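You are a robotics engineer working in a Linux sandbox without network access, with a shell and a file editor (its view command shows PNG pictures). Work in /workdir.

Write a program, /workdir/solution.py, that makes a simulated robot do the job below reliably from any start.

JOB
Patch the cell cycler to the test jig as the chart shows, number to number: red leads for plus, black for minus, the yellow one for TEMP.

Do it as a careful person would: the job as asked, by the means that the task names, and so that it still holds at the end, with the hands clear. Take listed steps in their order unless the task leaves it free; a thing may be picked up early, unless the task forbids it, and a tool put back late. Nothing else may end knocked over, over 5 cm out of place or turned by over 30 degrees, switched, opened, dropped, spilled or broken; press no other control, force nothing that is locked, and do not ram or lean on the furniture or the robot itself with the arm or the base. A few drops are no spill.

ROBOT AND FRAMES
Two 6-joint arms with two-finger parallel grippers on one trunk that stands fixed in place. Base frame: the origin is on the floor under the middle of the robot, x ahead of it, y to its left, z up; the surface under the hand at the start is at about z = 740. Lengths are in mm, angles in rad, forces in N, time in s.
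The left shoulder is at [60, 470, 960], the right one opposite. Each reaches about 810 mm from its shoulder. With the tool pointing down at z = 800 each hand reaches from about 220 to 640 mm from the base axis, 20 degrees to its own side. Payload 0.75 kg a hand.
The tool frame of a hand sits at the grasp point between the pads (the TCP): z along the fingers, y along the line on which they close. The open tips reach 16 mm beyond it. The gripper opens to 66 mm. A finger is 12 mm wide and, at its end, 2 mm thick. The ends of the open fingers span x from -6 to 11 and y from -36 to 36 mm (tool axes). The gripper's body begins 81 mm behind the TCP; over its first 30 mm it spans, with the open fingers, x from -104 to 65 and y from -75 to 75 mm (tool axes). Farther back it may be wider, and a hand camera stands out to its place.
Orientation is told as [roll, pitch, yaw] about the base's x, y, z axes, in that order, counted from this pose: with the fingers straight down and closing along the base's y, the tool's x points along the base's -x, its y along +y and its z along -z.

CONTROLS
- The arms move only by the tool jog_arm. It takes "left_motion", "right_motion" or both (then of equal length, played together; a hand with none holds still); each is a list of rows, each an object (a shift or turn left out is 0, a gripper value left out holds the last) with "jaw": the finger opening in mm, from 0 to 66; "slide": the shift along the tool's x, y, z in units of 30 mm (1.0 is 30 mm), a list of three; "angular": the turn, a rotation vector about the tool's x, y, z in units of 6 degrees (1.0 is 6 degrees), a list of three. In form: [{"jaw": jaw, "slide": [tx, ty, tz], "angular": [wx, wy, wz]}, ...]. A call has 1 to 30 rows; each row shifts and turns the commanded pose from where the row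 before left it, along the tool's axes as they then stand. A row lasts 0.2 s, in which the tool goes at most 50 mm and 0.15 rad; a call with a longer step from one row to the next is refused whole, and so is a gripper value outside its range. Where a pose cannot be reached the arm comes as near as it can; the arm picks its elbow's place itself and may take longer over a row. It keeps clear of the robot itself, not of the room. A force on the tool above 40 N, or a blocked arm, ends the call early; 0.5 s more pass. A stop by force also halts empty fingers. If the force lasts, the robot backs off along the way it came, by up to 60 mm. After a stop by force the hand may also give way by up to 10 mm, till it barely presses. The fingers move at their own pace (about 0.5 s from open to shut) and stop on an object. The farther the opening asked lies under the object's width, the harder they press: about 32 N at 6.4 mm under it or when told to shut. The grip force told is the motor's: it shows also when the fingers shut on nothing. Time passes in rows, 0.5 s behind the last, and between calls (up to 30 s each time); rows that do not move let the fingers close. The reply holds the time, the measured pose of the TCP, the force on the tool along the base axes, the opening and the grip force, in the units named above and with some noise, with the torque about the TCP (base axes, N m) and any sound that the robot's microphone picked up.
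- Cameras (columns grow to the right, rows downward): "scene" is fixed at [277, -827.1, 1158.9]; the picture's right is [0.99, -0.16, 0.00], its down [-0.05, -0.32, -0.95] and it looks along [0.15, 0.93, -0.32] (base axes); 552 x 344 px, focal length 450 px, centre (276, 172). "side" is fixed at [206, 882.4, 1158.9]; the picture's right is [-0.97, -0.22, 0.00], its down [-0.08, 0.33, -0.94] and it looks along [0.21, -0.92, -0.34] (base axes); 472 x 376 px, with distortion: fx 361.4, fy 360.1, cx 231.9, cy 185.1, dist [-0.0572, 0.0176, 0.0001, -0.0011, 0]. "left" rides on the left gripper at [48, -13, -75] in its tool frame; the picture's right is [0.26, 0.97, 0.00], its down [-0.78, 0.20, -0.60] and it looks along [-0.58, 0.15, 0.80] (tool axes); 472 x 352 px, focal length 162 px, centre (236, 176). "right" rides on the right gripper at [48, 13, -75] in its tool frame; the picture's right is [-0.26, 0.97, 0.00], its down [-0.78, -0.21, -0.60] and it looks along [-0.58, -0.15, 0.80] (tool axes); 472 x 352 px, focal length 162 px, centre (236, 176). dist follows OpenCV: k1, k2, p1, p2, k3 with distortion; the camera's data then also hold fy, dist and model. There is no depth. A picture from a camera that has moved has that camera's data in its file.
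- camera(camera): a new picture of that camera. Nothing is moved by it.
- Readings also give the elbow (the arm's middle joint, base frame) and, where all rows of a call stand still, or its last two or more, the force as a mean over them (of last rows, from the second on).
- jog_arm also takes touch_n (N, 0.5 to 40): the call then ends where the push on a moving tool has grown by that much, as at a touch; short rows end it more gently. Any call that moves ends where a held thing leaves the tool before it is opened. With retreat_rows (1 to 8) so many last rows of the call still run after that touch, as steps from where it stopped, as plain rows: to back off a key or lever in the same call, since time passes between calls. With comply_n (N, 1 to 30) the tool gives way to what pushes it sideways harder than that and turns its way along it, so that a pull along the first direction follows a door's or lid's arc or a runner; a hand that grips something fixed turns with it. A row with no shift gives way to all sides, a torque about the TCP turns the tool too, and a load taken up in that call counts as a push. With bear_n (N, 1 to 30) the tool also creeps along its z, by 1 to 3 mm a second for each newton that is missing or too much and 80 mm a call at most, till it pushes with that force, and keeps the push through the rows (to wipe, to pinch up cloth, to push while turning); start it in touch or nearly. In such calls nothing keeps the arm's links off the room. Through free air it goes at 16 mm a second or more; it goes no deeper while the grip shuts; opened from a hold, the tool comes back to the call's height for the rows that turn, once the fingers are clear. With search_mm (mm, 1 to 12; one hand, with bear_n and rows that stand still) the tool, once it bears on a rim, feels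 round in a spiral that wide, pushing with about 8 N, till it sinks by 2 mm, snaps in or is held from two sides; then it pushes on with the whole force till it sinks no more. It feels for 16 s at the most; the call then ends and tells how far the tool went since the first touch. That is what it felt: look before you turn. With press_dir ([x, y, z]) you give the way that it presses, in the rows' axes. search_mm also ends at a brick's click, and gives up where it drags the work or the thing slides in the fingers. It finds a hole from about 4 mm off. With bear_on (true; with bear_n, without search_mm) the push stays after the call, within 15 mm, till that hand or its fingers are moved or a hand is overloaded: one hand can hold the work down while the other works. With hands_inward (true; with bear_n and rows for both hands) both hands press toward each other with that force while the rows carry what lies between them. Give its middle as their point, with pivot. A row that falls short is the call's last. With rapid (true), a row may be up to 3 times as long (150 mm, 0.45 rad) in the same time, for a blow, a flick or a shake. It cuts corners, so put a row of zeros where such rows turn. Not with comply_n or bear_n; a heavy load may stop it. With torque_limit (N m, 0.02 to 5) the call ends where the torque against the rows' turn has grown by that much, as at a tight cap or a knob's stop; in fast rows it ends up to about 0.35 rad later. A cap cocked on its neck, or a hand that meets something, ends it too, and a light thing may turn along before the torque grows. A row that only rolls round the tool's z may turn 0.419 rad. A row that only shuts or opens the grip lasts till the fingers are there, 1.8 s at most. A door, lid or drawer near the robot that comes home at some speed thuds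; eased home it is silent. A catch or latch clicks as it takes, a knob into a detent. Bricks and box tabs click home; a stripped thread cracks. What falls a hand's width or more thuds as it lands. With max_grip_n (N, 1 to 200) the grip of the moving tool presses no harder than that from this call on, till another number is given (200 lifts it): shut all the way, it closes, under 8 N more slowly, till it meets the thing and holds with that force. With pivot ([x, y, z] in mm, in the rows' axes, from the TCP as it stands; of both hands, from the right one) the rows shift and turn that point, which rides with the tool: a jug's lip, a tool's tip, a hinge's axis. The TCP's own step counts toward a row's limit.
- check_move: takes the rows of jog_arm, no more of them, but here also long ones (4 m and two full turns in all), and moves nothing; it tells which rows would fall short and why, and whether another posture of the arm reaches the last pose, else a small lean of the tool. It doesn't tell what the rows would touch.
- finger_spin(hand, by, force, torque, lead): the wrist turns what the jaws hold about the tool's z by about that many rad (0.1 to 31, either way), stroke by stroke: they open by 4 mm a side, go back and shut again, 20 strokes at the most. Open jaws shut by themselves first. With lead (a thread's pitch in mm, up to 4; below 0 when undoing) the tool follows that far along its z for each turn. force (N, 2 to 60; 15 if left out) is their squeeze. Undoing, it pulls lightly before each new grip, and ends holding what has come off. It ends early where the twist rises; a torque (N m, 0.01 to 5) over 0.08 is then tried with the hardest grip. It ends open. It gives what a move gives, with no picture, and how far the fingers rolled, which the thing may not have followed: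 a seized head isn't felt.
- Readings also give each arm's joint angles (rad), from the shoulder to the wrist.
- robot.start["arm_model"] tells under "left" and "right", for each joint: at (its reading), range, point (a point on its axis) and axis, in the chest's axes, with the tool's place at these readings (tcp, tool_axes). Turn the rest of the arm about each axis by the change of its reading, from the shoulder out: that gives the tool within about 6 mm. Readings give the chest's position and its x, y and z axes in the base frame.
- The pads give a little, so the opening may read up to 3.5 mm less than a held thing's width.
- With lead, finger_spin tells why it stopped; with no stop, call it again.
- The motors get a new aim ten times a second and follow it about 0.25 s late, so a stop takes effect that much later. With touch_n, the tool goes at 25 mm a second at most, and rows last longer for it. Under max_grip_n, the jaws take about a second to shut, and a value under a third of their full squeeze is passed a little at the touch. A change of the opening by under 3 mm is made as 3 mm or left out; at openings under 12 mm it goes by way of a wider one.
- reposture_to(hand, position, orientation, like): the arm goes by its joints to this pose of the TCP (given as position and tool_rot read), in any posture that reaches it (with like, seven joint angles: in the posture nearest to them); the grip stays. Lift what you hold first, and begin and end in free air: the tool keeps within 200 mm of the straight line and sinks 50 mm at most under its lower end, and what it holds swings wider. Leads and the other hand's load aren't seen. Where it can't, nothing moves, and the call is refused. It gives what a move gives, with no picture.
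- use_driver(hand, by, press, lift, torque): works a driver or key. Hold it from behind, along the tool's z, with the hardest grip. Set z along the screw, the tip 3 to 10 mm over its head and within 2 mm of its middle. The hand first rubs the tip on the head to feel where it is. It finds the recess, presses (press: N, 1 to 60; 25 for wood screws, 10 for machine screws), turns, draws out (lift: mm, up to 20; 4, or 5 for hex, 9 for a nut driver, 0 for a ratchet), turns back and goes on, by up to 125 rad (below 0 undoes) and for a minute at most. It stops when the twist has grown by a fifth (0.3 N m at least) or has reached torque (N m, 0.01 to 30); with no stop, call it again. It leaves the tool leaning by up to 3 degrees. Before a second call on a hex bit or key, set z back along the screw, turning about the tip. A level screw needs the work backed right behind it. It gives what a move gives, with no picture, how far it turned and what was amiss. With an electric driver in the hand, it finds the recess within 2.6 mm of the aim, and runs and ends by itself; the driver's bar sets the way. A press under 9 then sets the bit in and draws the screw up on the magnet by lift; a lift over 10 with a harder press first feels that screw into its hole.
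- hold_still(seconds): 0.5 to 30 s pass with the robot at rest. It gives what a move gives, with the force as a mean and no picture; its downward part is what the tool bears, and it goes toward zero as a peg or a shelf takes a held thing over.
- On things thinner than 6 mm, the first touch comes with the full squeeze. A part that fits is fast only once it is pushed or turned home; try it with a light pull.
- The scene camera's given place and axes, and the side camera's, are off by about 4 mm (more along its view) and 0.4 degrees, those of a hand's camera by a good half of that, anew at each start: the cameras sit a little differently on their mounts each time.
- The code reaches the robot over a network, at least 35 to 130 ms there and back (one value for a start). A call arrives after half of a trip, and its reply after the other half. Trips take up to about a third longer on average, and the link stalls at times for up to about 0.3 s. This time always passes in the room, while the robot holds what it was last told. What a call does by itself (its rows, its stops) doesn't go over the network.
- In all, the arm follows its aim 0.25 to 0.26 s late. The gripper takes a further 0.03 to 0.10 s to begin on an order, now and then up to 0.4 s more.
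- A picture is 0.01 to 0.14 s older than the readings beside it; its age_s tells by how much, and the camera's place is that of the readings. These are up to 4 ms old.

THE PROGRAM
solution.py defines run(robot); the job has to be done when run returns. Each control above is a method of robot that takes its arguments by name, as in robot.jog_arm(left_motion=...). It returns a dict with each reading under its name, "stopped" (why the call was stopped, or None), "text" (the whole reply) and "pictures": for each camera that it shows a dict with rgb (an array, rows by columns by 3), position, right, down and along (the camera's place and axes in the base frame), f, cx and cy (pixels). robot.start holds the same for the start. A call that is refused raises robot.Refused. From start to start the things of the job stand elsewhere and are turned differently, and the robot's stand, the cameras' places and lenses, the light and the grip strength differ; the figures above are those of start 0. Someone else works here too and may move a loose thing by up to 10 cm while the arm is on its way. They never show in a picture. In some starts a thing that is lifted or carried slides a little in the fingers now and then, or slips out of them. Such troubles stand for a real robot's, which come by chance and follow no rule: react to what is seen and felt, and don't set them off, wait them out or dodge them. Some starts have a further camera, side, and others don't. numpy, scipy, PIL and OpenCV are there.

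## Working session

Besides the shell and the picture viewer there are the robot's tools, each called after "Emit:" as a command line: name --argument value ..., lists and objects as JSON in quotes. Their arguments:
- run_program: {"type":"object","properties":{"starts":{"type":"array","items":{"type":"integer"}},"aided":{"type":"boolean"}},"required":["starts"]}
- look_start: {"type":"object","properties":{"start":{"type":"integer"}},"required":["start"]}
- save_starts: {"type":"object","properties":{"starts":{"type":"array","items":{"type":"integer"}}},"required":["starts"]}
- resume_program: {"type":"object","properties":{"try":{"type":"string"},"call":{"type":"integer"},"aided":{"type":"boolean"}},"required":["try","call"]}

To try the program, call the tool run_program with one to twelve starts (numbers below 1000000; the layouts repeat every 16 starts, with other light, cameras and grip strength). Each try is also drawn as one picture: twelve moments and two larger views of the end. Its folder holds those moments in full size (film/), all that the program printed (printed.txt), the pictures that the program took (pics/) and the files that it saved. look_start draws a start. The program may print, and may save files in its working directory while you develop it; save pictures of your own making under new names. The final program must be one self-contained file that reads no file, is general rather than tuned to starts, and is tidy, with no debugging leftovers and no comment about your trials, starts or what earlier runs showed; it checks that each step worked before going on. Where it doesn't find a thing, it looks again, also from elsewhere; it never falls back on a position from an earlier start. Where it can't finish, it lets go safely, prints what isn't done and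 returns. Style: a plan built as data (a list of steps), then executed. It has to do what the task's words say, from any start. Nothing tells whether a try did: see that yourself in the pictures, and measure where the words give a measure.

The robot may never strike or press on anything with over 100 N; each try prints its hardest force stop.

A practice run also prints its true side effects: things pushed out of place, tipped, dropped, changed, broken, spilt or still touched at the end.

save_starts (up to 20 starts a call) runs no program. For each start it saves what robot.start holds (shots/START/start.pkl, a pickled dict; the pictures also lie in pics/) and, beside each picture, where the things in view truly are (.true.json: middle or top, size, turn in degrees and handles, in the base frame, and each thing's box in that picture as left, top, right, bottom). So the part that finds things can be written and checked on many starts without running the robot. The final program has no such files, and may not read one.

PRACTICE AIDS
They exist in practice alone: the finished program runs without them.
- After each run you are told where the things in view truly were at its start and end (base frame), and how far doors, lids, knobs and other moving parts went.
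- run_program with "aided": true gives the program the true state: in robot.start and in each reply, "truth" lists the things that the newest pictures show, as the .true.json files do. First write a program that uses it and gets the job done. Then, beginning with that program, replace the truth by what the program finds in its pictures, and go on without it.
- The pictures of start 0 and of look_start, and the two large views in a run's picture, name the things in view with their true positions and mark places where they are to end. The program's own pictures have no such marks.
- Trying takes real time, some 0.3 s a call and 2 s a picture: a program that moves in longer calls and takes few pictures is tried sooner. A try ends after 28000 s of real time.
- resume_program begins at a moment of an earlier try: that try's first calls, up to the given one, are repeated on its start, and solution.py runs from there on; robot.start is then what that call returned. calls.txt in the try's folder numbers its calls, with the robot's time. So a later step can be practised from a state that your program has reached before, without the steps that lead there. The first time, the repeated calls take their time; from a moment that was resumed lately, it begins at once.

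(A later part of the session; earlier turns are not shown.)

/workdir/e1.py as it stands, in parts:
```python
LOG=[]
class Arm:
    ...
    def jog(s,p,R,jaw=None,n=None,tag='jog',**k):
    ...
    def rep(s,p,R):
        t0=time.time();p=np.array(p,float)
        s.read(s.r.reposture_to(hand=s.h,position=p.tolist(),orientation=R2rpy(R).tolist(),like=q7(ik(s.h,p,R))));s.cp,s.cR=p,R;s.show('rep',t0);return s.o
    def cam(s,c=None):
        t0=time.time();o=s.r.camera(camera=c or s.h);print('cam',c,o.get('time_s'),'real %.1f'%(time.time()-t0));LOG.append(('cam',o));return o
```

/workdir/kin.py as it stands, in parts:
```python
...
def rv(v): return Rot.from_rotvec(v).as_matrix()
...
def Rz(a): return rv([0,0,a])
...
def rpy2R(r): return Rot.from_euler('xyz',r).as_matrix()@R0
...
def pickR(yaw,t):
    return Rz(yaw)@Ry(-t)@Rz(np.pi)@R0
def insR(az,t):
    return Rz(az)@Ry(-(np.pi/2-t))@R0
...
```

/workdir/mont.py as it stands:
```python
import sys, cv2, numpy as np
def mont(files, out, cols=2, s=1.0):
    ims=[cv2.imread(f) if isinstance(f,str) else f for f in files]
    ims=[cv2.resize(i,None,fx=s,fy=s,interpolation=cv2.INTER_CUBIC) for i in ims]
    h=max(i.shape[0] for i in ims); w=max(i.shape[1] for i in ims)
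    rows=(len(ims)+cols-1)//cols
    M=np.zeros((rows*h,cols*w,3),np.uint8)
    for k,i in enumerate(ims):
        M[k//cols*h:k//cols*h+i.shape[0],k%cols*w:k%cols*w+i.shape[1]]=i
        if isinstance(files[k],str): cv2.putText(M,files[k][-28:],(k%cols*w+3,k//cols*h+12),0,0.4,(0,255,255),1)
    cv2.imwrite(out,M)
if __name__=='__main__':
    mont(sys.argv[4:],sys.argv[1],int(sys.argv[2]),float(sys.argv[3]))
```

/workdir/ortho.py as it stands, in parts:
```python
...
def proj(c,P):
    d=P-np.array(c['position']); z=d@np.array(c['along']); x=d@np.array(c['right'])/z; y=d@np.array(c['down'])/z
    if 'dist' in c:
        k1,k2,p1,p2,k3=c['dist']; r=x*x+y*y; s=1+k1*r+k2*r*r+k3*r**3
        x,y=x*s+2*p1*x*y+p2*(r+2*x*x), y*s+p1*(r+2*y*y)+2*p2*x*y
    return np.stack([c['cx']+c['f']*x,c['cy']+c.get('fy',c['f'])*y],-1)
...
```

Emit:
run_program --starts '[0]' --aided true

```text
start 0: the program ran to its end; ended at 18 s after 23 calls; force stops 0; side effects: none; picture: runs/002_start0/film.png
truly, at the start (base frame, mm): red lead middle [297.0, 329.0, 742.0]; red plug middle [412.0, 335.0, 746.0], turned 85.0 degrees; red plug middle [409.0, 302.0, 746.0], turned 85.0 degrees; black lead middle [304.0, 254.0, 742.0]; black plug middle [418.0, 265.0, 746.0], turned 88.0 degrees; black plug middle [417.0, 232.0, 746.0], turned 88.0 degrees; red lead middle [312.0, 187.0, 742.0]; red plug middle [425.0, 200.0, 746.0], turned 88.0 degrees; red plug middle [425.0, 167.0, 746.0], turned 88.0 degrees; black lead middle [284.0, 102.0, 742.0]; black plug middle [397.0, 129.0, 746.0], turned 97.0 degrees; black plug middle [397.0, 96.0, 746.0], turned 90.0 degrees; yellow lead middle [296.0, 57.0, 743.0]; yellow plug middle [407.0, 63.0, 746.0], turned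 82.0 degrees; yellow plug middle [411.0, 29.0, 746.0], turned 84.0 degrees; red lead middle [312.0, -16.0, 742.0]
truly, at the end (base frame, mm): red lead middle [297.0, 329.0, 742.0]; red plug middle [412.0, 335.0, 746.0], turned 85.0 degrees; red plug middle [409.0, 302.0, 746.0], turned 85.0 degrees; black lead middle [304.0, 254.0, 742.0]; black plug middle [418.0, 265.0, 746.0], turned 88.0 degrees; black plug middle [417.0, 232.0, 746.0], turned 88.0 degrees; red lead middle [312.0, 187.0, 742.0]; red plug middle [425.0, 200.0, 746.0], turned 88.0 degrees; red plug middle [425.0, 167.0, 746.0], turned 88.0 degrees; black lead middle [284.0, 102.0, 742.0]; black plug middle [397.0, 129.0, 746.0], turned 97.0 degrees; black plug middle [397.0, 96.0, 746.0], turned 90.0 degrees; yellow lead middle [296.0, 57.0, 743.0]; yellow plug middle [407.0, 63.0, 746.0], turned 82.0 degrees; yellow plug middle [411.0, 29.0, 746.0], turned 84.0 degrees; red lead middle [312.0, -16.0, 742.0]
eal 0.4
[{'name': 'red lead', 'centre': [297.0, 329.0, 742.0], 'corners': [[219.0, 324.0, 742.0], [385.0, 305.0, 746.0], [388.0, 337.0, 746.0], [221.0, 347.0, 742.0]], 'top_z': 746.0}, {'name': 'red plug', 'centre': [412.0, 335.0, 746.0], 'size': [12.0, 12.0, 52.0], 'yaw': 85.0, 'tilt': 90, 'foot_top_z': [740.0, 752.0]}, {'name': 'red plug', 'centre': [409.0, 302.0, 746.0], 'size': [12.0, 12.0, 52.0], 'yaw': 85.0, 'tilt': 90, 'foot_top_z': [740.0, 752.0]}, {'name': 'black lead', 'centre': [304.0, 254.0, 742.0], 'corners': [[227.0, 245.0, 742.0], [393.0, 233.0, 746.0], [394.0, 266.0, 746.0], [227.0, 268.0, 742.0]], 'top_z': 746.0}, {'name': 'black plug', 'centre': [418.0, 265.0, 746.0], 'size': [12.0, 12.0, 52.0], 'yaw': 88.0, 'tilt': 90, 'foot_top_z': [740.0, 752.0]}, {'name': 'black plug',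 'centre': [417.0, 232.0, 746.0], 'size': [12.0, 12.0, 52.0], 'yaw': 88.0, 'tilt': 90, 'foot_top_z': [740.0, 752.0]}, {'name': 'red lead', 'centre': [312.0, 187.0, 742.0], 'corners': [[233.0, 177.0, 742.0], [401.0, 168.0, 746.0], [401.0, 201.0, 746.0], [234.0, 201.0, 742.0]], 'top_z': 746.0}, {'name': 'red plug', 'centre': [425.0, 200.0, 746.0], 'size': [12.0, 12.0, 52.0], 'yaw': 88.0, 'tilt': 90, 'foot_top_z': [740.0, 752.0]}, {'name': 'red plug', 'centre': [425.0, 167.0, 746.0], 'size': [12.0, 12.0, 52.0], 'yaw': 88.0, 'tilt': 90, 'foot_top_z': [740.0, 752.0]}, {'name': 'black lead', 'centre': [284.0, 102.0, 742.0], 'corners': [[206.0, 106.0, 742.0], [207.0, 83.0, 742.0], [373.0, 96.0, 746.0], [373.0, 126.0, 746.0]], 'top_z': 746.0}, {'name': 'black plug', 'centre': [397.0, 129.0, 746.0], 'size': [12.0, 12.0, 52.0], 'yaw': 97.0, 'tilt': 90, 'foot_top_z': [740.0, 752.0]}, {'name': 'black plug', 'centre': [397.0, 96.0, 746.0], 'size': [12.0, 12.0, 52.0], 'yaw': 90.0, 'tilt': 90, 'foot_top_z': [740.0, 752.0]}, {'name': 'yellow lead', 'centre': [296.0, 57.0, 743.0], 'corners': [[217.0, 50.0, 743.0], [387.0, 32.0, 746.0], [383.0, 66.0, 746.0], [220.0, 74.0, 745.0]], 'top_z': 746.0}, {'name': 'yellow plug', 'centre': [407.0, 63.0, 746.0], 'size': [12.0, 12.0, 52.0], 'yaw': 82.0, 'tilt': 90, 'foot_top_z': [739.0, 752.0]}, {'name': 'yellow plug', 'centre': [411.0, 29.0, 746.0], 'size': [12.0, 12.0, 52.0], 'yaw': 84.0, 'tilt': 90, 'foot_top_z': [739.0, 752.0]}, {'name': 'red lead', 'centre': [312.0, -16.0, 742.0], 'corners': [[234.0, -4.0, 742.0], [234.0, -28.0, 742.0], [401.0, -32.0, 746.0], [401.0, 0.0, 746.0]], 'top_z': 746.0}]
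cam scene None real 0.3
cam side None real 0.5
```

```bash
cd /workdir; ls -R runs/002_start0 | head -60; cut -c1-260 runs/002_start0/printed.txt; cat runs/002_start0/calls.txt | cut -c1-150 | head -5; python3 mont.py v/a.png 3 1.2 runs/002_start0/pics/0[0-9][1-9]*.png
```

```text
runs/002_start0:
calls.txt
film
film.png
log.pkl
pics
printed.txt
solution.py

runs/002_start0/film:
00_0s.png
01_0s.png
02_5s.png
03_5s.png
04_12s.png
05_12s.png
06_18s.png
07_18s.png
08_18s.png
09_18s.png
10_18s.png
11_18s.png

runs/002_start0/pics:
000_left.json
000_left.png
000_right.json
000_right.png
000_scene.json
000_scene.png
000_side.json
000_side.png
016_left.json
016_left.png
019_left.json
019_left.png
021_left.json
021_left.png
024_left.json
024_left.png
025_scene.json
025_scene.png
026_side.json
026_side.png
jog t 0.8 real 0.4 cmd [ 407.   265.5 1033.4] err [-0.8  3.4  4.9] [-0.2 -0.3  0. ] F [-4.9, 3.8, -2.5] w 66.1 0.0 q [0.525 0.141 1.464 0.002 1.538 0.524] None []
time_s: 0.8
left_position: [406.2, 268.9, 1038.3]
left_tool_rot: [0.0, 0.002, 0.0]
left_force: [-4.9, 3.8, -2.5]
left_wrist_torque: [-0.01, -0.16, -0.04]
left_grip_width: 66.1
left_grasp_force: 0.0
left_joint angles: [0.525, 0.141, 0.0, 1.464, 0.002, 1.538, 0.524]
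left_elbow: [147.0, 419.2, 1248.8]
right_position: [338.9, -102.0, 1029.3]
right_tool_rot: [-0.011, 0.007, 0.002]
right_force: [-3.3, -2.7, -2.4]
right_wrist_torque: [0.11, -0.1, 0.0]
right_grip_width: 66.1
right_grasp_force: 0.0
right_joint angles: [0.923, 0.372, 0.0, 1.161, 0.0, 1.621, 0.92]
right_elbow: [159.0, -339.1, 1217.9]
left joints allow a turn about the tool's z of: [3.491, -2.443]
chest position: [-0.1, -0.0, 960.0]
chest axes: [[1.0, 0.0, 0.0], [0.0, 1.0, 0.0], [0.0, 0.0, 1.0]] ['stopped', 'text', 'time_s', 'left_position', 'left_tool_rot', 'left_force', 'left_wrist_torque', 'left_grip_width', 'left_grasp_force', 'left_joint angles', 'left_elbow', 'right_position', 'righ
jog t 1.6 real 0.3 cmd [ 407.   265.5 1033.4] err [-0.2  2.6  5.5] [-0.2 -0.3 -0.1] F [-4.6, 3.4, -3.1] w 66.1 0.1 q [0.527 0.143 1.461 0.002 1.539 0.525] None []
jog t 2.4 real 0.3 cmd [ 407.   265.5 1033.4] err [-0.2  2.5  5.6] [-0.2 -0.3 -0.1] F [-4.6, 3.3, -3.2] w 66.1 0.0 q [0.527 0.143 1.459 0.002 1.539 0.525] None []
jog t 3.1 real 0.3 cmd [ 407.   265.5 1033.4] err [-0.1  2.4  5.7] [-0.2 -0.3 -0.1] F [-5.5, 3.4, -2.7] w 66.1 0.0 q [0.527 0.145 1.459 0.002 1.541 0.525] None []
jog t 3.9 real 0.3 cmd [ 407.   263.5 1033.4] err [-0.8  2.6  4.9] [-0.1 -0.2 -0.1] F [-5.1, 3.6, -1.7] w 66.1 0.0 q [0.532 0.147 1.459 0.002 1.541 0.531] None []
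jog t 4.7 real 0.3 cmd [ 407.   261.5 1033.4] err [-1.   2.7  3.8] [-0.1 -0.1 -0.1] F [-5.6, 3.8, -3.0] w 66.1 0.1 q [0.538 0.15  1.456 0.002 1.541 0.534] None []
jog t 5.5 real 0.3 cmd [ 407.   259.5 1033.4] err [-1.5  2.8  2.8] [ 0.  -0.  -0.1] F [-5.4, 2.7, -2.8] w 66.1 0.0 q [0.541 0.154 1.456 0.002 1.541 0.539] None []
jog t 6.2 real 0.4 cmd [ 407.   257.5 1033.4] err [-1.1  2.1  2.9] [-0.1 -0.1  0. ] F [-5.9, 3.7, -3.7] w 66.1 0.1 q [0.546 0.159 1.449 0.002 1.541 0.545] None []
jog t 7.2 real 0.4 cmd [ 407.   257.5 1031.4] err [-0.7  1.7  4.9] [-0.1 -0.2 -0.1] F [-0.4, 1.6, 0.6] w 66.1 0.1 q [0.546 0.159 1.449 0.002 1.539 0.545] None []
jog t 8.0 real 0.3 cmd [ 407.   257.5 1029.4] err [0.  1.1 6.6] [-0.3 -0.5  0. ] F [1.5, -1.4, 1.9] w 66.1 0.0 q [0.546 0.159 1.449 0.002 1.532 0.545] None []
jog t 8.8 real 0.3 cmd [ 407.   257.5 1027.4] err [0.4 0.8 7.1] [-0.3 -0.5 -0.1] F [-0.8, 1.2, 3.1] w 66.1 0.1 q [0.546 0.159 1.452 0.002 1.527 0.545] None []
jog t 9.6 real 0.3 cmd [ 407.   257.5 1025.4] err [0.3 0.6 6.4] [-0.3 -0.5 -0.1] F [2.3, -0.2, 4.3] w 66.1 0.1 q [0.546 0.161 1.461 0.002 1.518 0.545] None []
rep t 12.2 real 1.0 cmd [500. 200. 900.] err [-0.1  1.5 -1.4] [0.2 0.3 0.7] F [1.4, -1.4, 1.9] w 66.1 0.1 q [ 0.682  0.386  1.707 -0.586  0.681 -2.054] None []
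time_s: 12.2
left_position: [499.9, 201.5, 898.6]
left_tool_rot: [-0.004, 0.571, -3.131]
left_force: [1.4, -1.4, 1.9]
left_wrist_torque: [0.07, 0.1, 0.16]
left_grip_width: 66.1
left_grasp_force: 0.1
left_joint angles: [0.682, 0.386, 0.0, 1.707, -0.586, 0.681, -2.054]
left_elbow: [190.0, 364.2, 1216.0]
right_position: [339.0, -101.8, 1030.0]
right_tool_rot: [-0.011, 0.007, 0.002]
right_force: [-0.3, -1.6, -1.0]
right_wrist_torque: [0.04, -0.04, 0.01]
right_grip_width: 66.1
right_grasp_force: 0.1
right_joint angles: [0.923, 0.374, 0.0, 1.157, 0.0, 1.623, 0.92]
right_elbow: [159.0, -339.1, 1217.9]
chest position: [-0.1, -0.0, 960.0]
chest axes: [[1.0, 0.0, 0.0], [0.0, 1.0, 0.0], [0.0, 0.0, 1.0]]
cam None None real 0.7
taken ['stopped', 'text', 'taken', 'truth', 'pictures']
[{'name': 'red lead', 'centre': [297.0, 329.0, 742.0], 'corners': [[219.0, 324.0, 742.0], [385.0, 305.0, 746.0], [388.0, 337.0, 746.0], [221.0, 347.0, 742.0]], 'top_z': 746.0}, {'name': 'red plug', 'centre': [412.0, 335.0, 746.0], 'size': [12.0, 12.0, 52.0], '
jog t 13.1 real 0.3 cmd [500. 200. 900.] err [-0.2  1.2 -1.7] [0.2 0.3 0.4] F [1.1, -1.0, 2.5] w 66.1 0.0 q [ 0.682  0.386  1.707 -0.586  0.679 -2.059] None []
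jog t 14.7 real 0.7 cmd [500.   0. 900.] err [  0.8   6.6 -10.9] [1.  0.6 0.4] F [-5.9, 7.0, -1.0] w 66.1 0.0 q [ 0.855  0.749  1.093 -0.209  0.768 -2.772] None []
cam None None real 0.4
[{'name': 'red lead', 'centre': [297.0, 329.0, 742.0], 'corners': [[219.0, 324.0, 742.0], [385.0, 305.0, 746.0], [388.0, 337.0, 746.0], [221.0, 347.0, 742.0]], 'top_z': 746.0}, {'name': 'red plug', 'centre': [412.0, 335.0, 746.0], 'size': [12.0, 12.0, 52.0], '
jog t 16.5 real 0.7 cmd [410. 200. 880.] err [ -0.7   0.4 -14. ] [ 1.2  1.4 -0.2] F [2.9, -4.1, -2.6] w 66.1 0.1 q [ 0.84   0.278  2.007 -0.759  0.621 -1.737] None []
cam None None real 0.3
jog t 17.6 real 0.4 cmd [410. 200. 800.] err [-1.7  3.  -0.8] [0.2 0.2 0.9] F [1.4, -1.1, 1.3] w 29.9 0.1 q [ 0.843  0.436  2.061 -1.077  0.487 -1.349] None []
cam None None real 0.4
[{'name': 'red lead', 'centre': [297.0, 329.0, 742.0], 'corners': [[219.0, 324.0, 742.0], [385.0, 305.0, 746.0], [388.0, 337.0, 746.0], [221.0, 347.0, 742.0]], 'top_z': 746.0}, {'name': 'red plug', 'centre': [412.0, 335.0, 746.0], 'size': [12.0, 12.0, 52.0], '
cam scene None real 0.3
cam side None real 0.5
1 0.8 s jog_arm
2 1.6 s jog_arm
3 2.4 s jog_arm
4 3.1 s jog_arm
5 3.9 s jog_arm
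```

View /workdir/v/a.png

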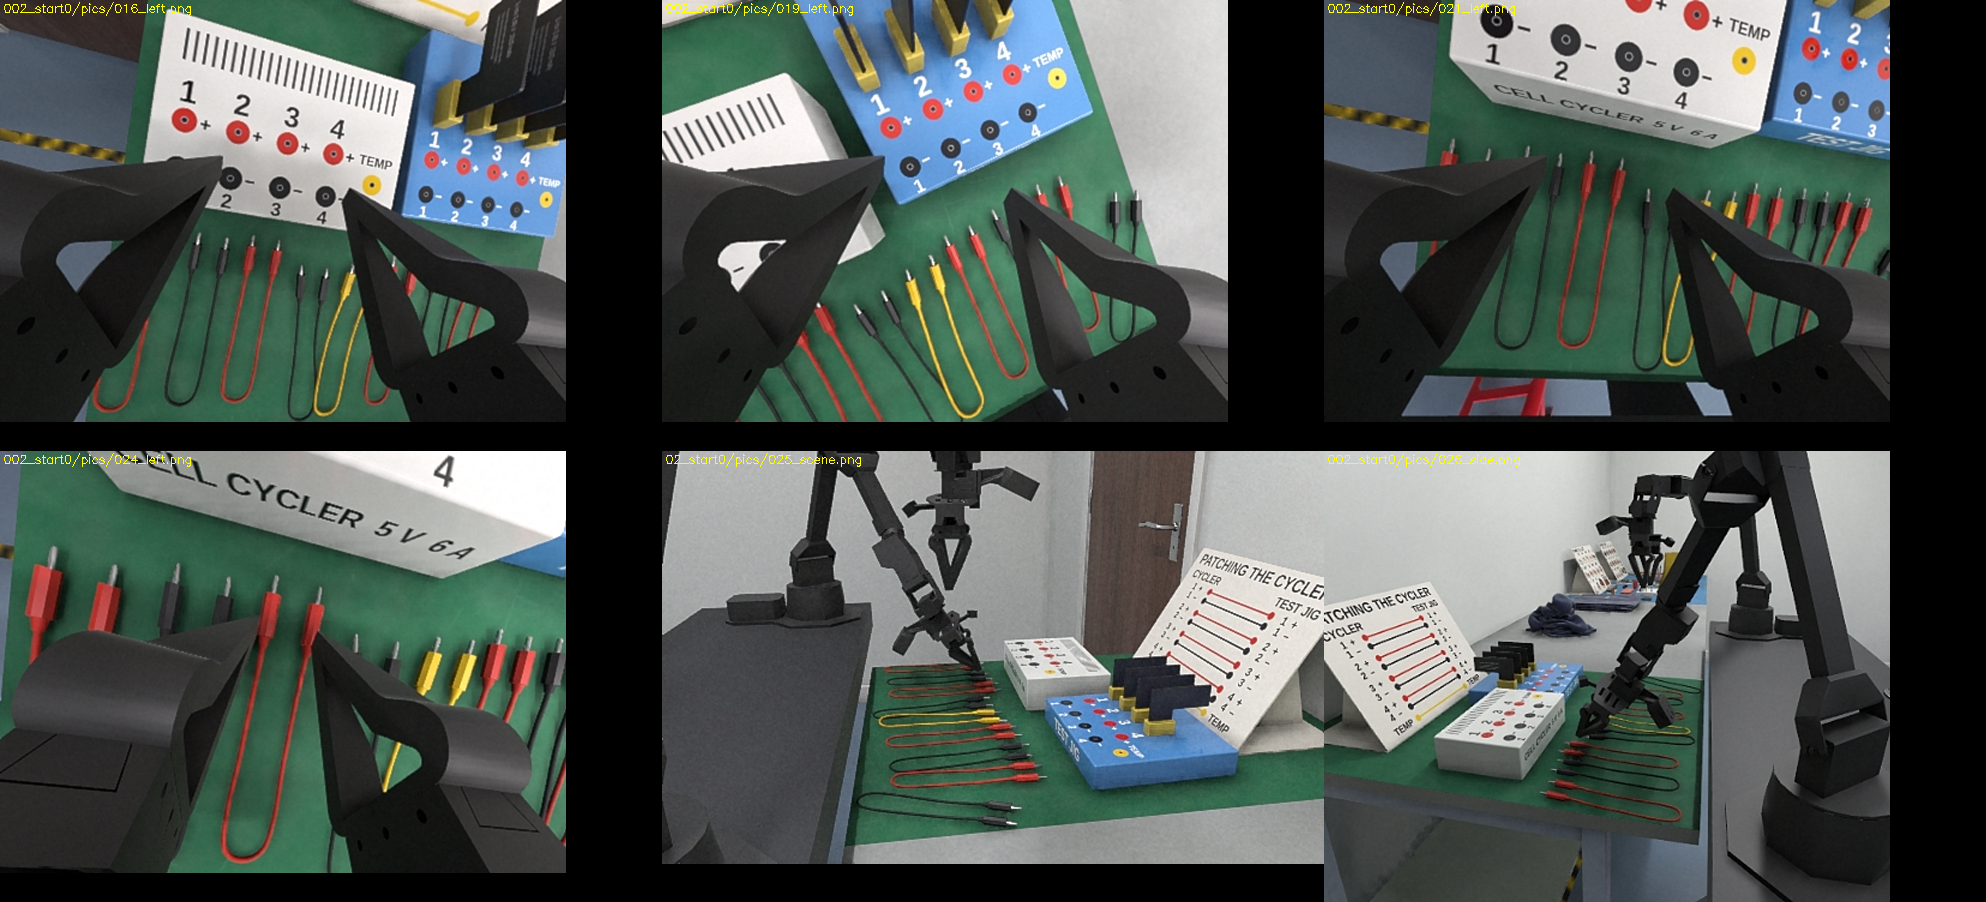

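```bash
cd /workdir && cat > g1.py <<'E'
import pickle,cv2,numpy as np
from kin import *
from ortho import proj
np.set_printoptions(precision=2,suppress=True,linewidth=200)
L=pickle.load(open('runs/002_start0/log.pkl','rb'))
pics=[list(o['pictures'].values())[0] for t,o in L if t=='cam']
st=pickle.load(open('shots/0/start.pkl','rb'))
for i,c in enumerate(pics[:4]):
    im=cv2.resize(c['rgb'][...,::-1],None,fx=3,fy=3,interpolation=cv2.INTER_CUBIC); cv2.imwrite(f'v/p{i}.png',im)
    print({k:v for k,v in c.items() if k!='rgb'})
prev=None
for t,o in L:
    if t!='cam': prev=o
    elif 'left' in o['pictures']:
        c=o['pictures']['left'];R=rpy2R(prev['left_tool_rot']);print(R.T@(c['position']-prev['left_position']),[(R.T@c[k]).round(4).tolist() for k in ('right','down','along')])
E
python3 g1.py
```

```text
{'position': array([500.4, 213.7, 987.2]), 'right': array([ 0.23, -0.96,  0.14]), 'down': array([-0.97, -0.22,  0.08]), 'along': array([-0.05, -0.15, -0.99]), 'f': 161.7, 'cx': 236.0, 'cy': 176.0, 'age_s': 0.051}
{'position': array([509.1,  15.7, 977.4]), 'right': array([-0.36, -0.92,  0.13]), 'down': array([-0.92,  0.37,  0.09]), 'along': array([-0.13, -0.08, -0.99]), 'f': 161.7, 'cx': 236.0, 'cy': 176.0, 'age_s': 0.03}
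{'position': array([411.1, 212.2, 954.5]), 'right': array([ 0.21, -0.97,  0.11]), 'down': array([-0.97, -0.2 ,  0.1 ]), 'along': array([-0.07, -0.13, -0.99]), 'f': 161.7, 'cx': 236.0, 'cy': 176.0, 'age_s': 0.05}
{'position': array([408.3, 215.2, 886.7]), 'right': array([ 0.23, -0.96,  0.13]), 'down': array([-0.97, -0.22,  0.08]), 'along': array([-0.05, -0.15, -0.99]), 'f': 161.7, 'cx': 236.0, 'cy': 176.0, 'age_s': 0.04}
[ 48.42 -12.49 -74.16] [[0.2537, 0.9672, -0.0015], [-0.7769, 0.2029, -0.596], [-0.5763, 0.1523, 0.8029]]
[ 48.22 -12.93 -73.87] [[0.2558, 0.9668, -0.0003], [-0.7761, 0.2051, -0.5963], [-0.5764, 0.1527, 0.8027]]
[ 47.76 -13.69 -74.2 ] [[0.2557, 0.9667, 0.0014], [-0.7761, 0.2061, -0.596], [-0.5765, 0.1512, 0.8029]]
[ 47.57 -12.57 -73.38] [[0.2543, 0.9671, -0.001], [-0.7767, 0.2037, -0.5962], [-0.5763, 0.1524, 0.8029]]
```

View /workdir/v/p0.png

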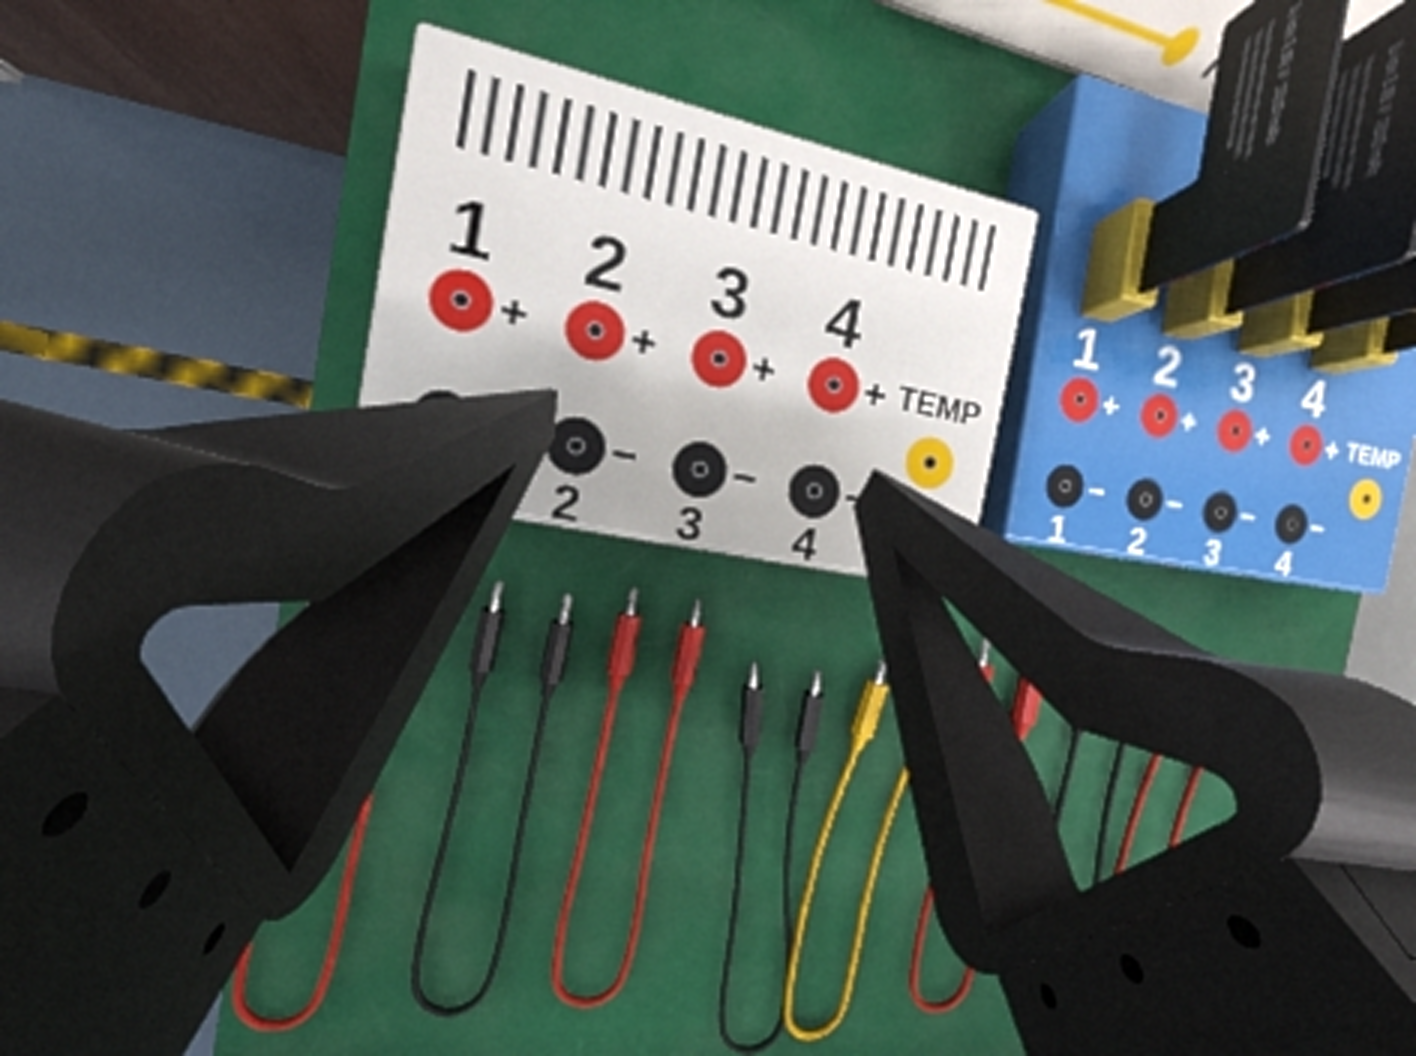

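View /workdir/v/p3.png

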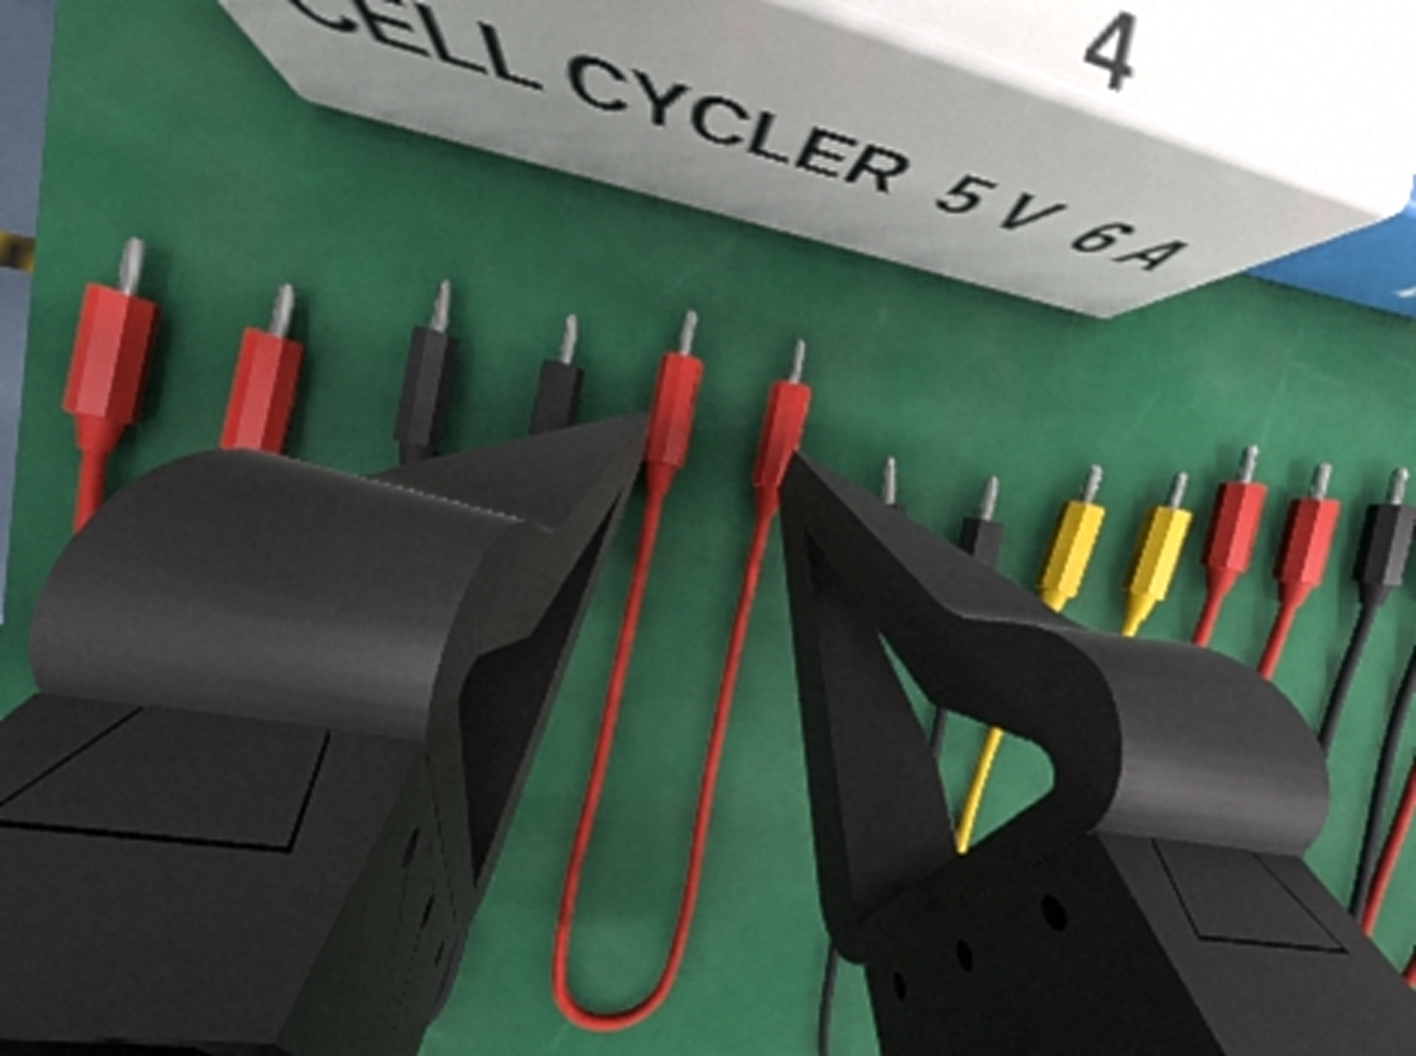

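```bash
cd /workdir && cat > g2.py <<'E'
import pickle,cv2,numpy as np
from kin import *
from ortho import proj
from scipy.optimize import least_squares
np.set_printoptions(precision=2,suppress=True,linewidth=200)
def blobs(rgb):
    f=rgb.astype(np.float32);r,g,b=f[...,0],f[...,1],f[...,2];out=[]
    v=f.max(-1);loc=cv2.morphologyEx(v,cv2.MORPH_CLOSE,np.ones((31,31)))
    for k,m in (('r',(r>1.5*g)&(r>1.3*b)&(r>70)),('y',(r>1.4*b)&(g>1.2*b)&(r>g)&(r>90)&(r<1.5*g)),('k',v<.55*loc)):
        cs,_=cv2.findContours(m.astype(np.uint8),cv2.RETR_CCOMP,cv2.CHAIN_APPROX_NONE)
        for c,h in zip(cs,_[0]):
            if h[3]>=0 or len(c)<10:continue
            e=cv2.fitEllipse(c);A=cv2.contourArea(c)
            if A>8 and abs(A/(np.pi/4*e[1][0]*e[1][1])-1)<.1: out.append((k,np.array(e[0])+.5,max(e[1])))
    return out
def socks(b,g):
    P=[(g[1]/2,(1.5-i)*g[0]) for i in range(4)]+[(-g[1]/2,(1.5-i)*g[0]) for i in range(4)]+[(g[2],-1.5*g[0]-g[3])]
    P=np.c_[P,np.zeros(9)];return P@Rz(b[3]).T+b[:3]
K='rrrrkkkky'*2
if __name__=='__main__':
  for s in range(16):
    st=pickle.load(open(f'shots/{s}/start.pkl','rb'))
    cams=[st['pictures'][k] for k in('scene','side')];B=[blobs(c['rgb']) for c in cams]
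    x=np.array([530,225,805,0,555,-60,780,0,48,44,0,48.])
    for bi in (0,1):
        best=None
        for dx in range(-40,41,5):
          for dy in range(-40,41,5):
           for dz in (-10,0,10):
            for a in(-.15,-.07,0,.07):
              b=x[4*bi:4*bi+4]+[dx,dy,dz,a];P=socks(b,x[8:]);sc=0
              for c,bl in zip(cams,B):
                D=np.linalg.norm(proj(c,P)[:,None]-np.array([q[1] for q in bl]),axis=2)+100*(np.array(list(K[:9]))[:,None]!=np.array([q[0] for q in bl]));sc+=np.minimum(D.min(1),5).sum()
              if best is None or sc<best[0]:best=(sc,b)
        x[4*bi:4*bi+4]=best[1]
    def allp(x):return np.r_[socks(x[:4],x[8:]),socks(x[4:8],x[8:])]
    for th in(4,2):
      M=[]
      for c,bl in zip(cams,B):
        uv=np.array([q[1] for q in bl]);D=np.linalg.norm(proj(c,allp(x))[:,None]-uv,axis=2)+100*(np.array(list(K))[:,None]!=np.array([q[0] for q in bl]));i=np.where(D.min(1)<th)[0];M.append((i,uv[D.argmin(1)[i]]))
      r=least_squares(lambda x:np.concatenate([(proj(c,allp(x)[i])-u).ravel() for c,(i,u) in zip(cams,M)]),x);x=r.x
    print(s,x,len(r.fun)//2,r.fun.std().round(2))
E
python3 g2.py
```

```text
Traceback (most recent call last):
  File "/workdir/g2.py", line 23, in <module>
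    cams=[st['pictures'][k] for k in('scene','side')];B=[blobs(c['rgb']) for c in cams]
                                                         ~~~~~^^^^^^^^^^
  File "/workdir/g2.py", line 14, in blobs
    if A>8 and abs(A/(np.pi/4*e[1][0]*e[1][1])-1)<.1: out.append((k,np.array(e[0])+.5,max(e[1])))
                   ~^^~~~~~~~~~~~~~~~~~~~~~~~~
ZeroDivisionError: float division by zero
```

```bash
cd /workdir && sed -i 's|e\[1\]\[0\]\*e\[1\]\[1\])-1|e[1][0]*e[1][1]+1e-6)-1|' g2.py && python3 g2.py
```

```text
0 [ 391.25  521.25  956.26    0.01  441.5  -384.56  939.35    0.04   26.82   24.22   -0.65   26.22] 8 0.03
1 [549.42 194.58 797.11   0.   564.95 -44.81 771.04  -0.07  47.29  43.44  -0.93  47.26] 14 0.11
2 [ 473.11  370.52  877.73    0.02  488.21 -199.83  830.7     0.08   37.66   35.     -0.98   37.41] 8 0.06
3 [531.86 217.93 814.06   0.   558.63 -45.3  790.49  -0.02  45.9   41.73  -1.21  46.08] 25 0.2
4 [ 650.24 1086.    283.32    0.01  633.44  569.43  226.78    0.02   89.37   81.41   -2.54   89.68] 13 0.09
5 [524.32 215.49 809.09   0.   559.94 -56.22 791.43  -0.02  45.83  41.51  -1.08  45.53] 14 0.09
6 [526.63 212.58 806.45   0.01 555.84 -58.45 785.3   -0.13  46.85  42.63  -2.35  45.4 ] 16 0.42
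7 [  490.     185.     795.      -0.15  3707.16  5797.33 -3077.82     0.02   437.58   400.91    -7.53   433.47] 9 0.07
8 [553.28 207.9  778.53   0.   587.76 -75.57 763.94  -0.02  47.78  44.72  -1.26  49.11] 14 0.23
9 [ 17270.99 -23962.17 -14544.34     -0.     6558.86  31797.72 -14084.99      0.05   1967.87   1802.26    -47.28   1987.27] 11 0.08
10 [ 3476.11 -3799.   -1857.1      0.    3499.11  4413.18 -2112.15     0.     342.94   315.07    -9.21   348.13] 15 0.15
11 [535.   203.82 810.39   0.   566.37 -57.01 788.66  -0.11  46.76  42.82  -0.06  47.97] 18 0.36
12 [614.83 163.22 761.47   0.   582.1   44.07 737.97   0.04  52.37  47.99  -1.57  52.01] 8 0.08
13 [ 685.68 -325.24  526.17   -0.    840.    521.9   509.7     0.06   82.46   75.32   -2.76   83.41] 10 0.07
14 [532.17 211.73 809.31  -0.   542.06 -67.61 783.86   0.04  46.22  42.3   -1.11  46.22] 25 0.11
15 [ 863.26 -930.53  144.96   -0.01 1297.3  1236.15   77.15    0.02  128.94  118.99   -4.37  128.42] 7 0.04
```

```bash
cd /workdir && cat > g3.py <<'E'
from g2 import *
L=pickle.load(open('runs/002_start0/log.pkl','rb'))
pics=[list(o['pictures'].values())[0] for t,o in L if t=='cam']
def adj(c,d):
    R=rv(d[3:]);c=dict(c);c['position']=c['position']+d[:3]
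    for k in('right','down','along'):c[k]=R@c[k]
    return c
T=[(412,335,85),(409,302,85),(418,265,88),(417,232,88),(425,200,88),(425,167,88),(397,129,97),(397,96,90),(407,63,82),(411,29,84)]
def pt(i,s):x,y,a=T[i];a=np.radians(a-90);return [x+s*np.cos(a),y+s*np.sin(a),746]
tip3=np.array([(135,238),(288,284),(447,280),(573,315),(692,311),(802,339),(892,458),(993,476),(1097,464),(1183,472)])/3
tip0=np.array([(498,582),(566,594),(633,588),(697,600),(754,662),(817,671)])/3
g=np.array([46,42,-1,46.])
def allp(x):return np.r_[socks(x[:4],g),socks(x[4:8],g)]
x=np.r_[530,205,810,0,555,-55,785,0.03,np.zeros(24)]
M=[]
for c in pics[:3]:
    bl=[q for q in blobs(c['rgb']) if q[2]>9];uv=np.array([q[1] for q in bl]);P=proj(c,allp(x));C=100*(np.array(list(K))[:,None]!=np.array([q[0] for q in bl]))
    I=[];U=[]
    for sl in(np.arange(9),np.arange(9,18)):
      b=min(((np.minimum((np.linalg.norm(P[sl,None]+[a,b]-uv,axis=2)+C[sl]).min(1),9).sum(),a,b) for a in range(-30,31,2) for b in range(-30,31,2)))
      D=np.linalg.norm(P[sl,None]+b[1:]-uv,axis=2)+C[sl];i=np.where(D.min(1)<9)[0];I+=list(sl[i]);U+=list(uv[D.argmin(1)[i]]);print(b,i)
    M.append((I,np.array(U)))
def res(x):
    r=[(proj(adj(c,x[8+6*k:14+6*k]),allp(x)[i])-u).ravel()/.2 for k,(c,(i,u)) in enumerate(zip(pics,M))]
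    r+=[(proj(adj(pics[3],x[26:32]),np.array([pt(i,26) for i in range(10)]))-tip3).ravel()/.5,(proj(adj(pics[0],x[8:14]),np.array([pt(i,26) for i in range(2,8)]))-tip0).ravel()/.5]
    return np.concatenate(r)
r=least_squares(res,x,loss='soft_l1');x=r.x;print(x[:8],r.fun.std());print(x[8:].reshape(4,6)*[1,1,1,57.3,57.3,57.3])
def back(c,uv,z):
    d=c['along']+c['right']*(uv[0]-c['cx'])/c['f']+c['down']*(uv[1]-c['cy'])/c['f'];return c['position']+d*(z-c['position'][2])/d[2]
c=adj(pics[3],x[26:32])
for n,uv,z in(('tip',(692,311),746),('front',(685,355),752),('back',(665,463),752),('relief',(658,497),746),('loop',(607,1023),742),('corner',(1104,318),740)):print(n,back(c,np.array(uv)/3,z))
c=adj(pics[0],x[8:14])
for uv in((418,23),(1039,213),(514,520),(866,574),(979,523)):print('cyc',back(c,np.array(uv)/3,x[2])-x[:3])
for uv in((1005,538),(1385,590),(1078,75)):print('jig',Rz(-x[7])@(back(c,np.array(uv)/3,x[6])-x[4:7]))
E
python3 g3.py
```

```text
(np.float64(36.150300053335705), -12, -6) [0 1 2 3 6 7 8]
(np.float64(19.674806889664595), -6, -14) [0 1 2 3 4 5 6 7 8]
(np.float64(72.08036899669656), 24, 26) [5]
(np.float64(28.722998214621683), -6, -2) [0 1 2 3 4 5 6 7 8]
(np.float64(45.396067576924736), -22, -10) [3 4 5 6 7 8]
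(np.float64(40.67497636397342), -14, -18) [0 1 2 4 5 6]
[530.65 207.8  807.78   0.01 564.   -64.12 780.78   0.03] 4.004391979333409
[[ -8.07  -8.49   2.83  -0.16  -2.07  -2.23]
 [ 52.46  -1.37   8.98  -2.47  12.25  -4.81]
 [ -7.44 -10.49   1.84  -0.58  -1.03  -2.6 ]
 [ -8.66  -7.93  -0.43  -0.9    0.03  -3.36]]
tip [451.29 199.38 746.  ]
front [437.29 199.61 752.  ]
back [407.67 200.12 752.  ]
relief [398.1  200.17 746.  ]
loop [230.09 188.35 742.  ]
corner [482.53  62.87 740.  ]
cyc [106.95  97.18   0.  ]
cyc [ 109.08 -141.27    0.  ]
cyc [-51.52  39.32   0.  ]
cyc [-48.65 -96.87   0.  ]
cyc [ -19.71 -141.62    0.  ]
jig [-51.71  96.42   0.  ]
jig [ -47.01 -139.96    0.  ]
jig [167.57  98.52   0.  ]
```

```bash
cd /workdir && cat kin.py e1.py > solution.py; cat >> solution.py <<'E'
def run(robot):
  try:
    rng=np.random.default_rng(1);t=np.radians(33)
    for h,s in(('left',1),('right',-1)):
        a=Arm(robot,h);home=(a.cp.copy(),a.cR.copy())
        y0=170 if s>0 else -100
        a.rep([480,y0,900],pickR(-.3*s,t));a.cam()
        for jaw in (40,26,12,0,66):
            a.jog(a.cp,a.cR,jaw=jaw);a.cam()
        for i in range(12):
            a.jog([rng.uniform(410,500),y0+rng.uniform(-90,90),rng.uniform(860,930)],pickR(-.2*s+rng.uniform(-.6,.6),t+rng.uniform(-.2,.1)));a.cam()
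        a.rep([520,y0,900],insR(0,t));a.cam()
        for i in range(12):
            a.rep([rng.uniform(490,540),y0+s*30+rng.uniform(-90,90),rng.uniform(860,890)],insR(rng.uniform(-.3,.3),t+rng.uniform(-.1,.2)));a.cam()
        a.rep([520,y0+s*30,870],insR(0,t));a.cam()
        for ax in range(3):
          for sg in (1,-1):
            for i in range(6):
                a.jog(a.cp+np.eye(3)[ax]*sg*(3 if ax==2 else 2),a.cR,tag='small');a.cam()
        a.rep(*home)
  finally:
    pickle.dump(LOG,open('log.pkl','wb'))
    print('\n'*3000)
E
```

```text
(no output)
```

Emit:
run_program --starts '[0,1]'

```text
start 0: the program ran to its end; ended at 164 s after 274 calls; force stops 0; side effects: none; picture: runs/003_start0/film.png
truly, at the start (base frame, mm): red lead middle [297.0, 329.0, 742.0]; red plug middle [412.0, 335.0, 746.0], turned 85.0 degrees; red plug middle [409.0, 302.0, 746.0], turned 85.0 degrees; black lead middle [304.0, 254.0, 742.0]; black plug middle [418.0, 265.0, 746.0], turned 88.0 degrees; black plug middle [417.0, 232.0, 746.0], turned 88.0 degrees; red lead middle [312.0, 187.0, 742.0]; red plug middle [425.0, 200.0, 746.0], turned 88.0 degrees; red plug middle [425.0, 167.0, 746.0], turned 88.0 degrees; black lead middle [284.0, 102.0, 742.0]; black plug middle [397.0, 129.0, 746.0], turned 97.0 degrees; black plug middle [397.0, 96.0, 746.0], turned 90.0 degrees; yellow lead middle [296.0, 57.0, 743.0]; yellow plug middle [407.0, 63.0, 746.0], turned 82.0 degrees; yellow plug middle [411.0, 29.0, 746.0], turned 84.0 degrees; red lead middle [312.0, -16.0, 742.0]
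truly, at the end (base frame, mm): red lead middle [297.0, 329.0, 742.0]; red plug middle [412.0, 335.0, 746.0], turned 85.0 degrees; red plug middle [409.0, 302.0, 746.0], turned 85.0 degrees; black lead middle [304.0, 254.0, 742.0]; black plug middle [418.0, 265.0, 746.0], turned 88.0 degrees; black plug middle [417.0, 232.0, 746.0], turned 88.0 degrees; red lead middle [312.0, 187.0, 742.0]; red plug middle [425.0, 200.0, 746.0], turned 88.0 degrees; red plug middle [425.0, 167.0, 746.0], turned 88.0 degrees; black lead middle [284.0, 102.0, 742.0]; black plug middle [397.0, 129.0, 746.0], turned 97.0 degrees; black plug middle [397.0, 96.0, 746.0], turned 90.0 degrees; yellow lead middle [296.0, 57.0, 743.0]; yellow plug middle [407.0, 63.0, 746.0], turned 82.0 degrees; yellow plug middle [411.0, 29.0, 746.0], turned 84.0 degrees; red lead middle [312.0, -16.0, 742.0]

start 1: the program ran to its end; ended at 157 s after 274 calls; force stops 0; side effects: none; picture: runs/003_start1/film.png
truly, at the start (base frame, mm): red lead middle [312.0, 314.0, 742.0]; red plug middle [425.0, 330.0, 746.0], turned 90.0 degrees; red plug middle [425.0, 298.0, 746.0], turned 90.0 degrees; black lead middle [321.0, 259.0, 742.0]; black plug middle [436.0, 264.0, 746.0], turned 84.0 degrees; black plug middle [432.0, 231.0, 746.0], turned 84.0 degrees; red lead middle [273.0, 190.0, 742.0]; red plug middle [387.0, 198.0, 746.0], turned 86.0 degrees; red plug middle [385.0, 165.0, 746.0], turned 86.0 degrees; black lead middle [320.0, 120.0, 742.0]; black plug middle [434.0, 130.0, 746.0], turned 86.0 degrees; black plug middle [432.0, 97.0, 746.0], turned 86.0 degrees; yellow lead middle [291.0, 42.0, 742.0]; yellow plug middle [404.0, 61.0, 746.0], turned 91.0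 degrees; yellow plug middle [405.0, 28.0, 746.0], turned 91.0 degrees; red lead middle [299.0, -20.0, 742.0]
truly, at the end (base frame, mm): red lead middle [312.0, 314.0, 742.0]; red plug middle [425.0, 330.0, 746.0], turned 90.0 degrees; red plug middle [425.0, 298.0, 746.0], turned 90.0 degrees; black lead middle [321.0, 259.0, 742.0]; black plug middle [436.0, 264.0, 746.0], turned 84.0 degrees; black plug middle [432.0, 231.0, 746.0], turned 84.0 degrees; red lead middle [273.0, 190.0, 742.0]; red plug middle [387.0, 198.0, 746.0], turned 86.0 degrees; red plug middle [385.0, 165.0, 746.0], turned 86.0 degrees; black lead middle [320.0, 120.0, 742.0]; black plug middle [434.0, 130.0, 746.0], turned 86.0 degrees; black plug middle [432.0, 97.0, 746.0], turned 86.0 degrees; yellow lead middle [291.0, 42.0, 742.0]; yellow plug middle [404.0, 61.0, 746.0], turned 91.0 degrees; yellow plug middle [405.0, 28.0, 746.0], turned 91.0 degrees; red lead middle [299.0, -20.0, 742.0]
```

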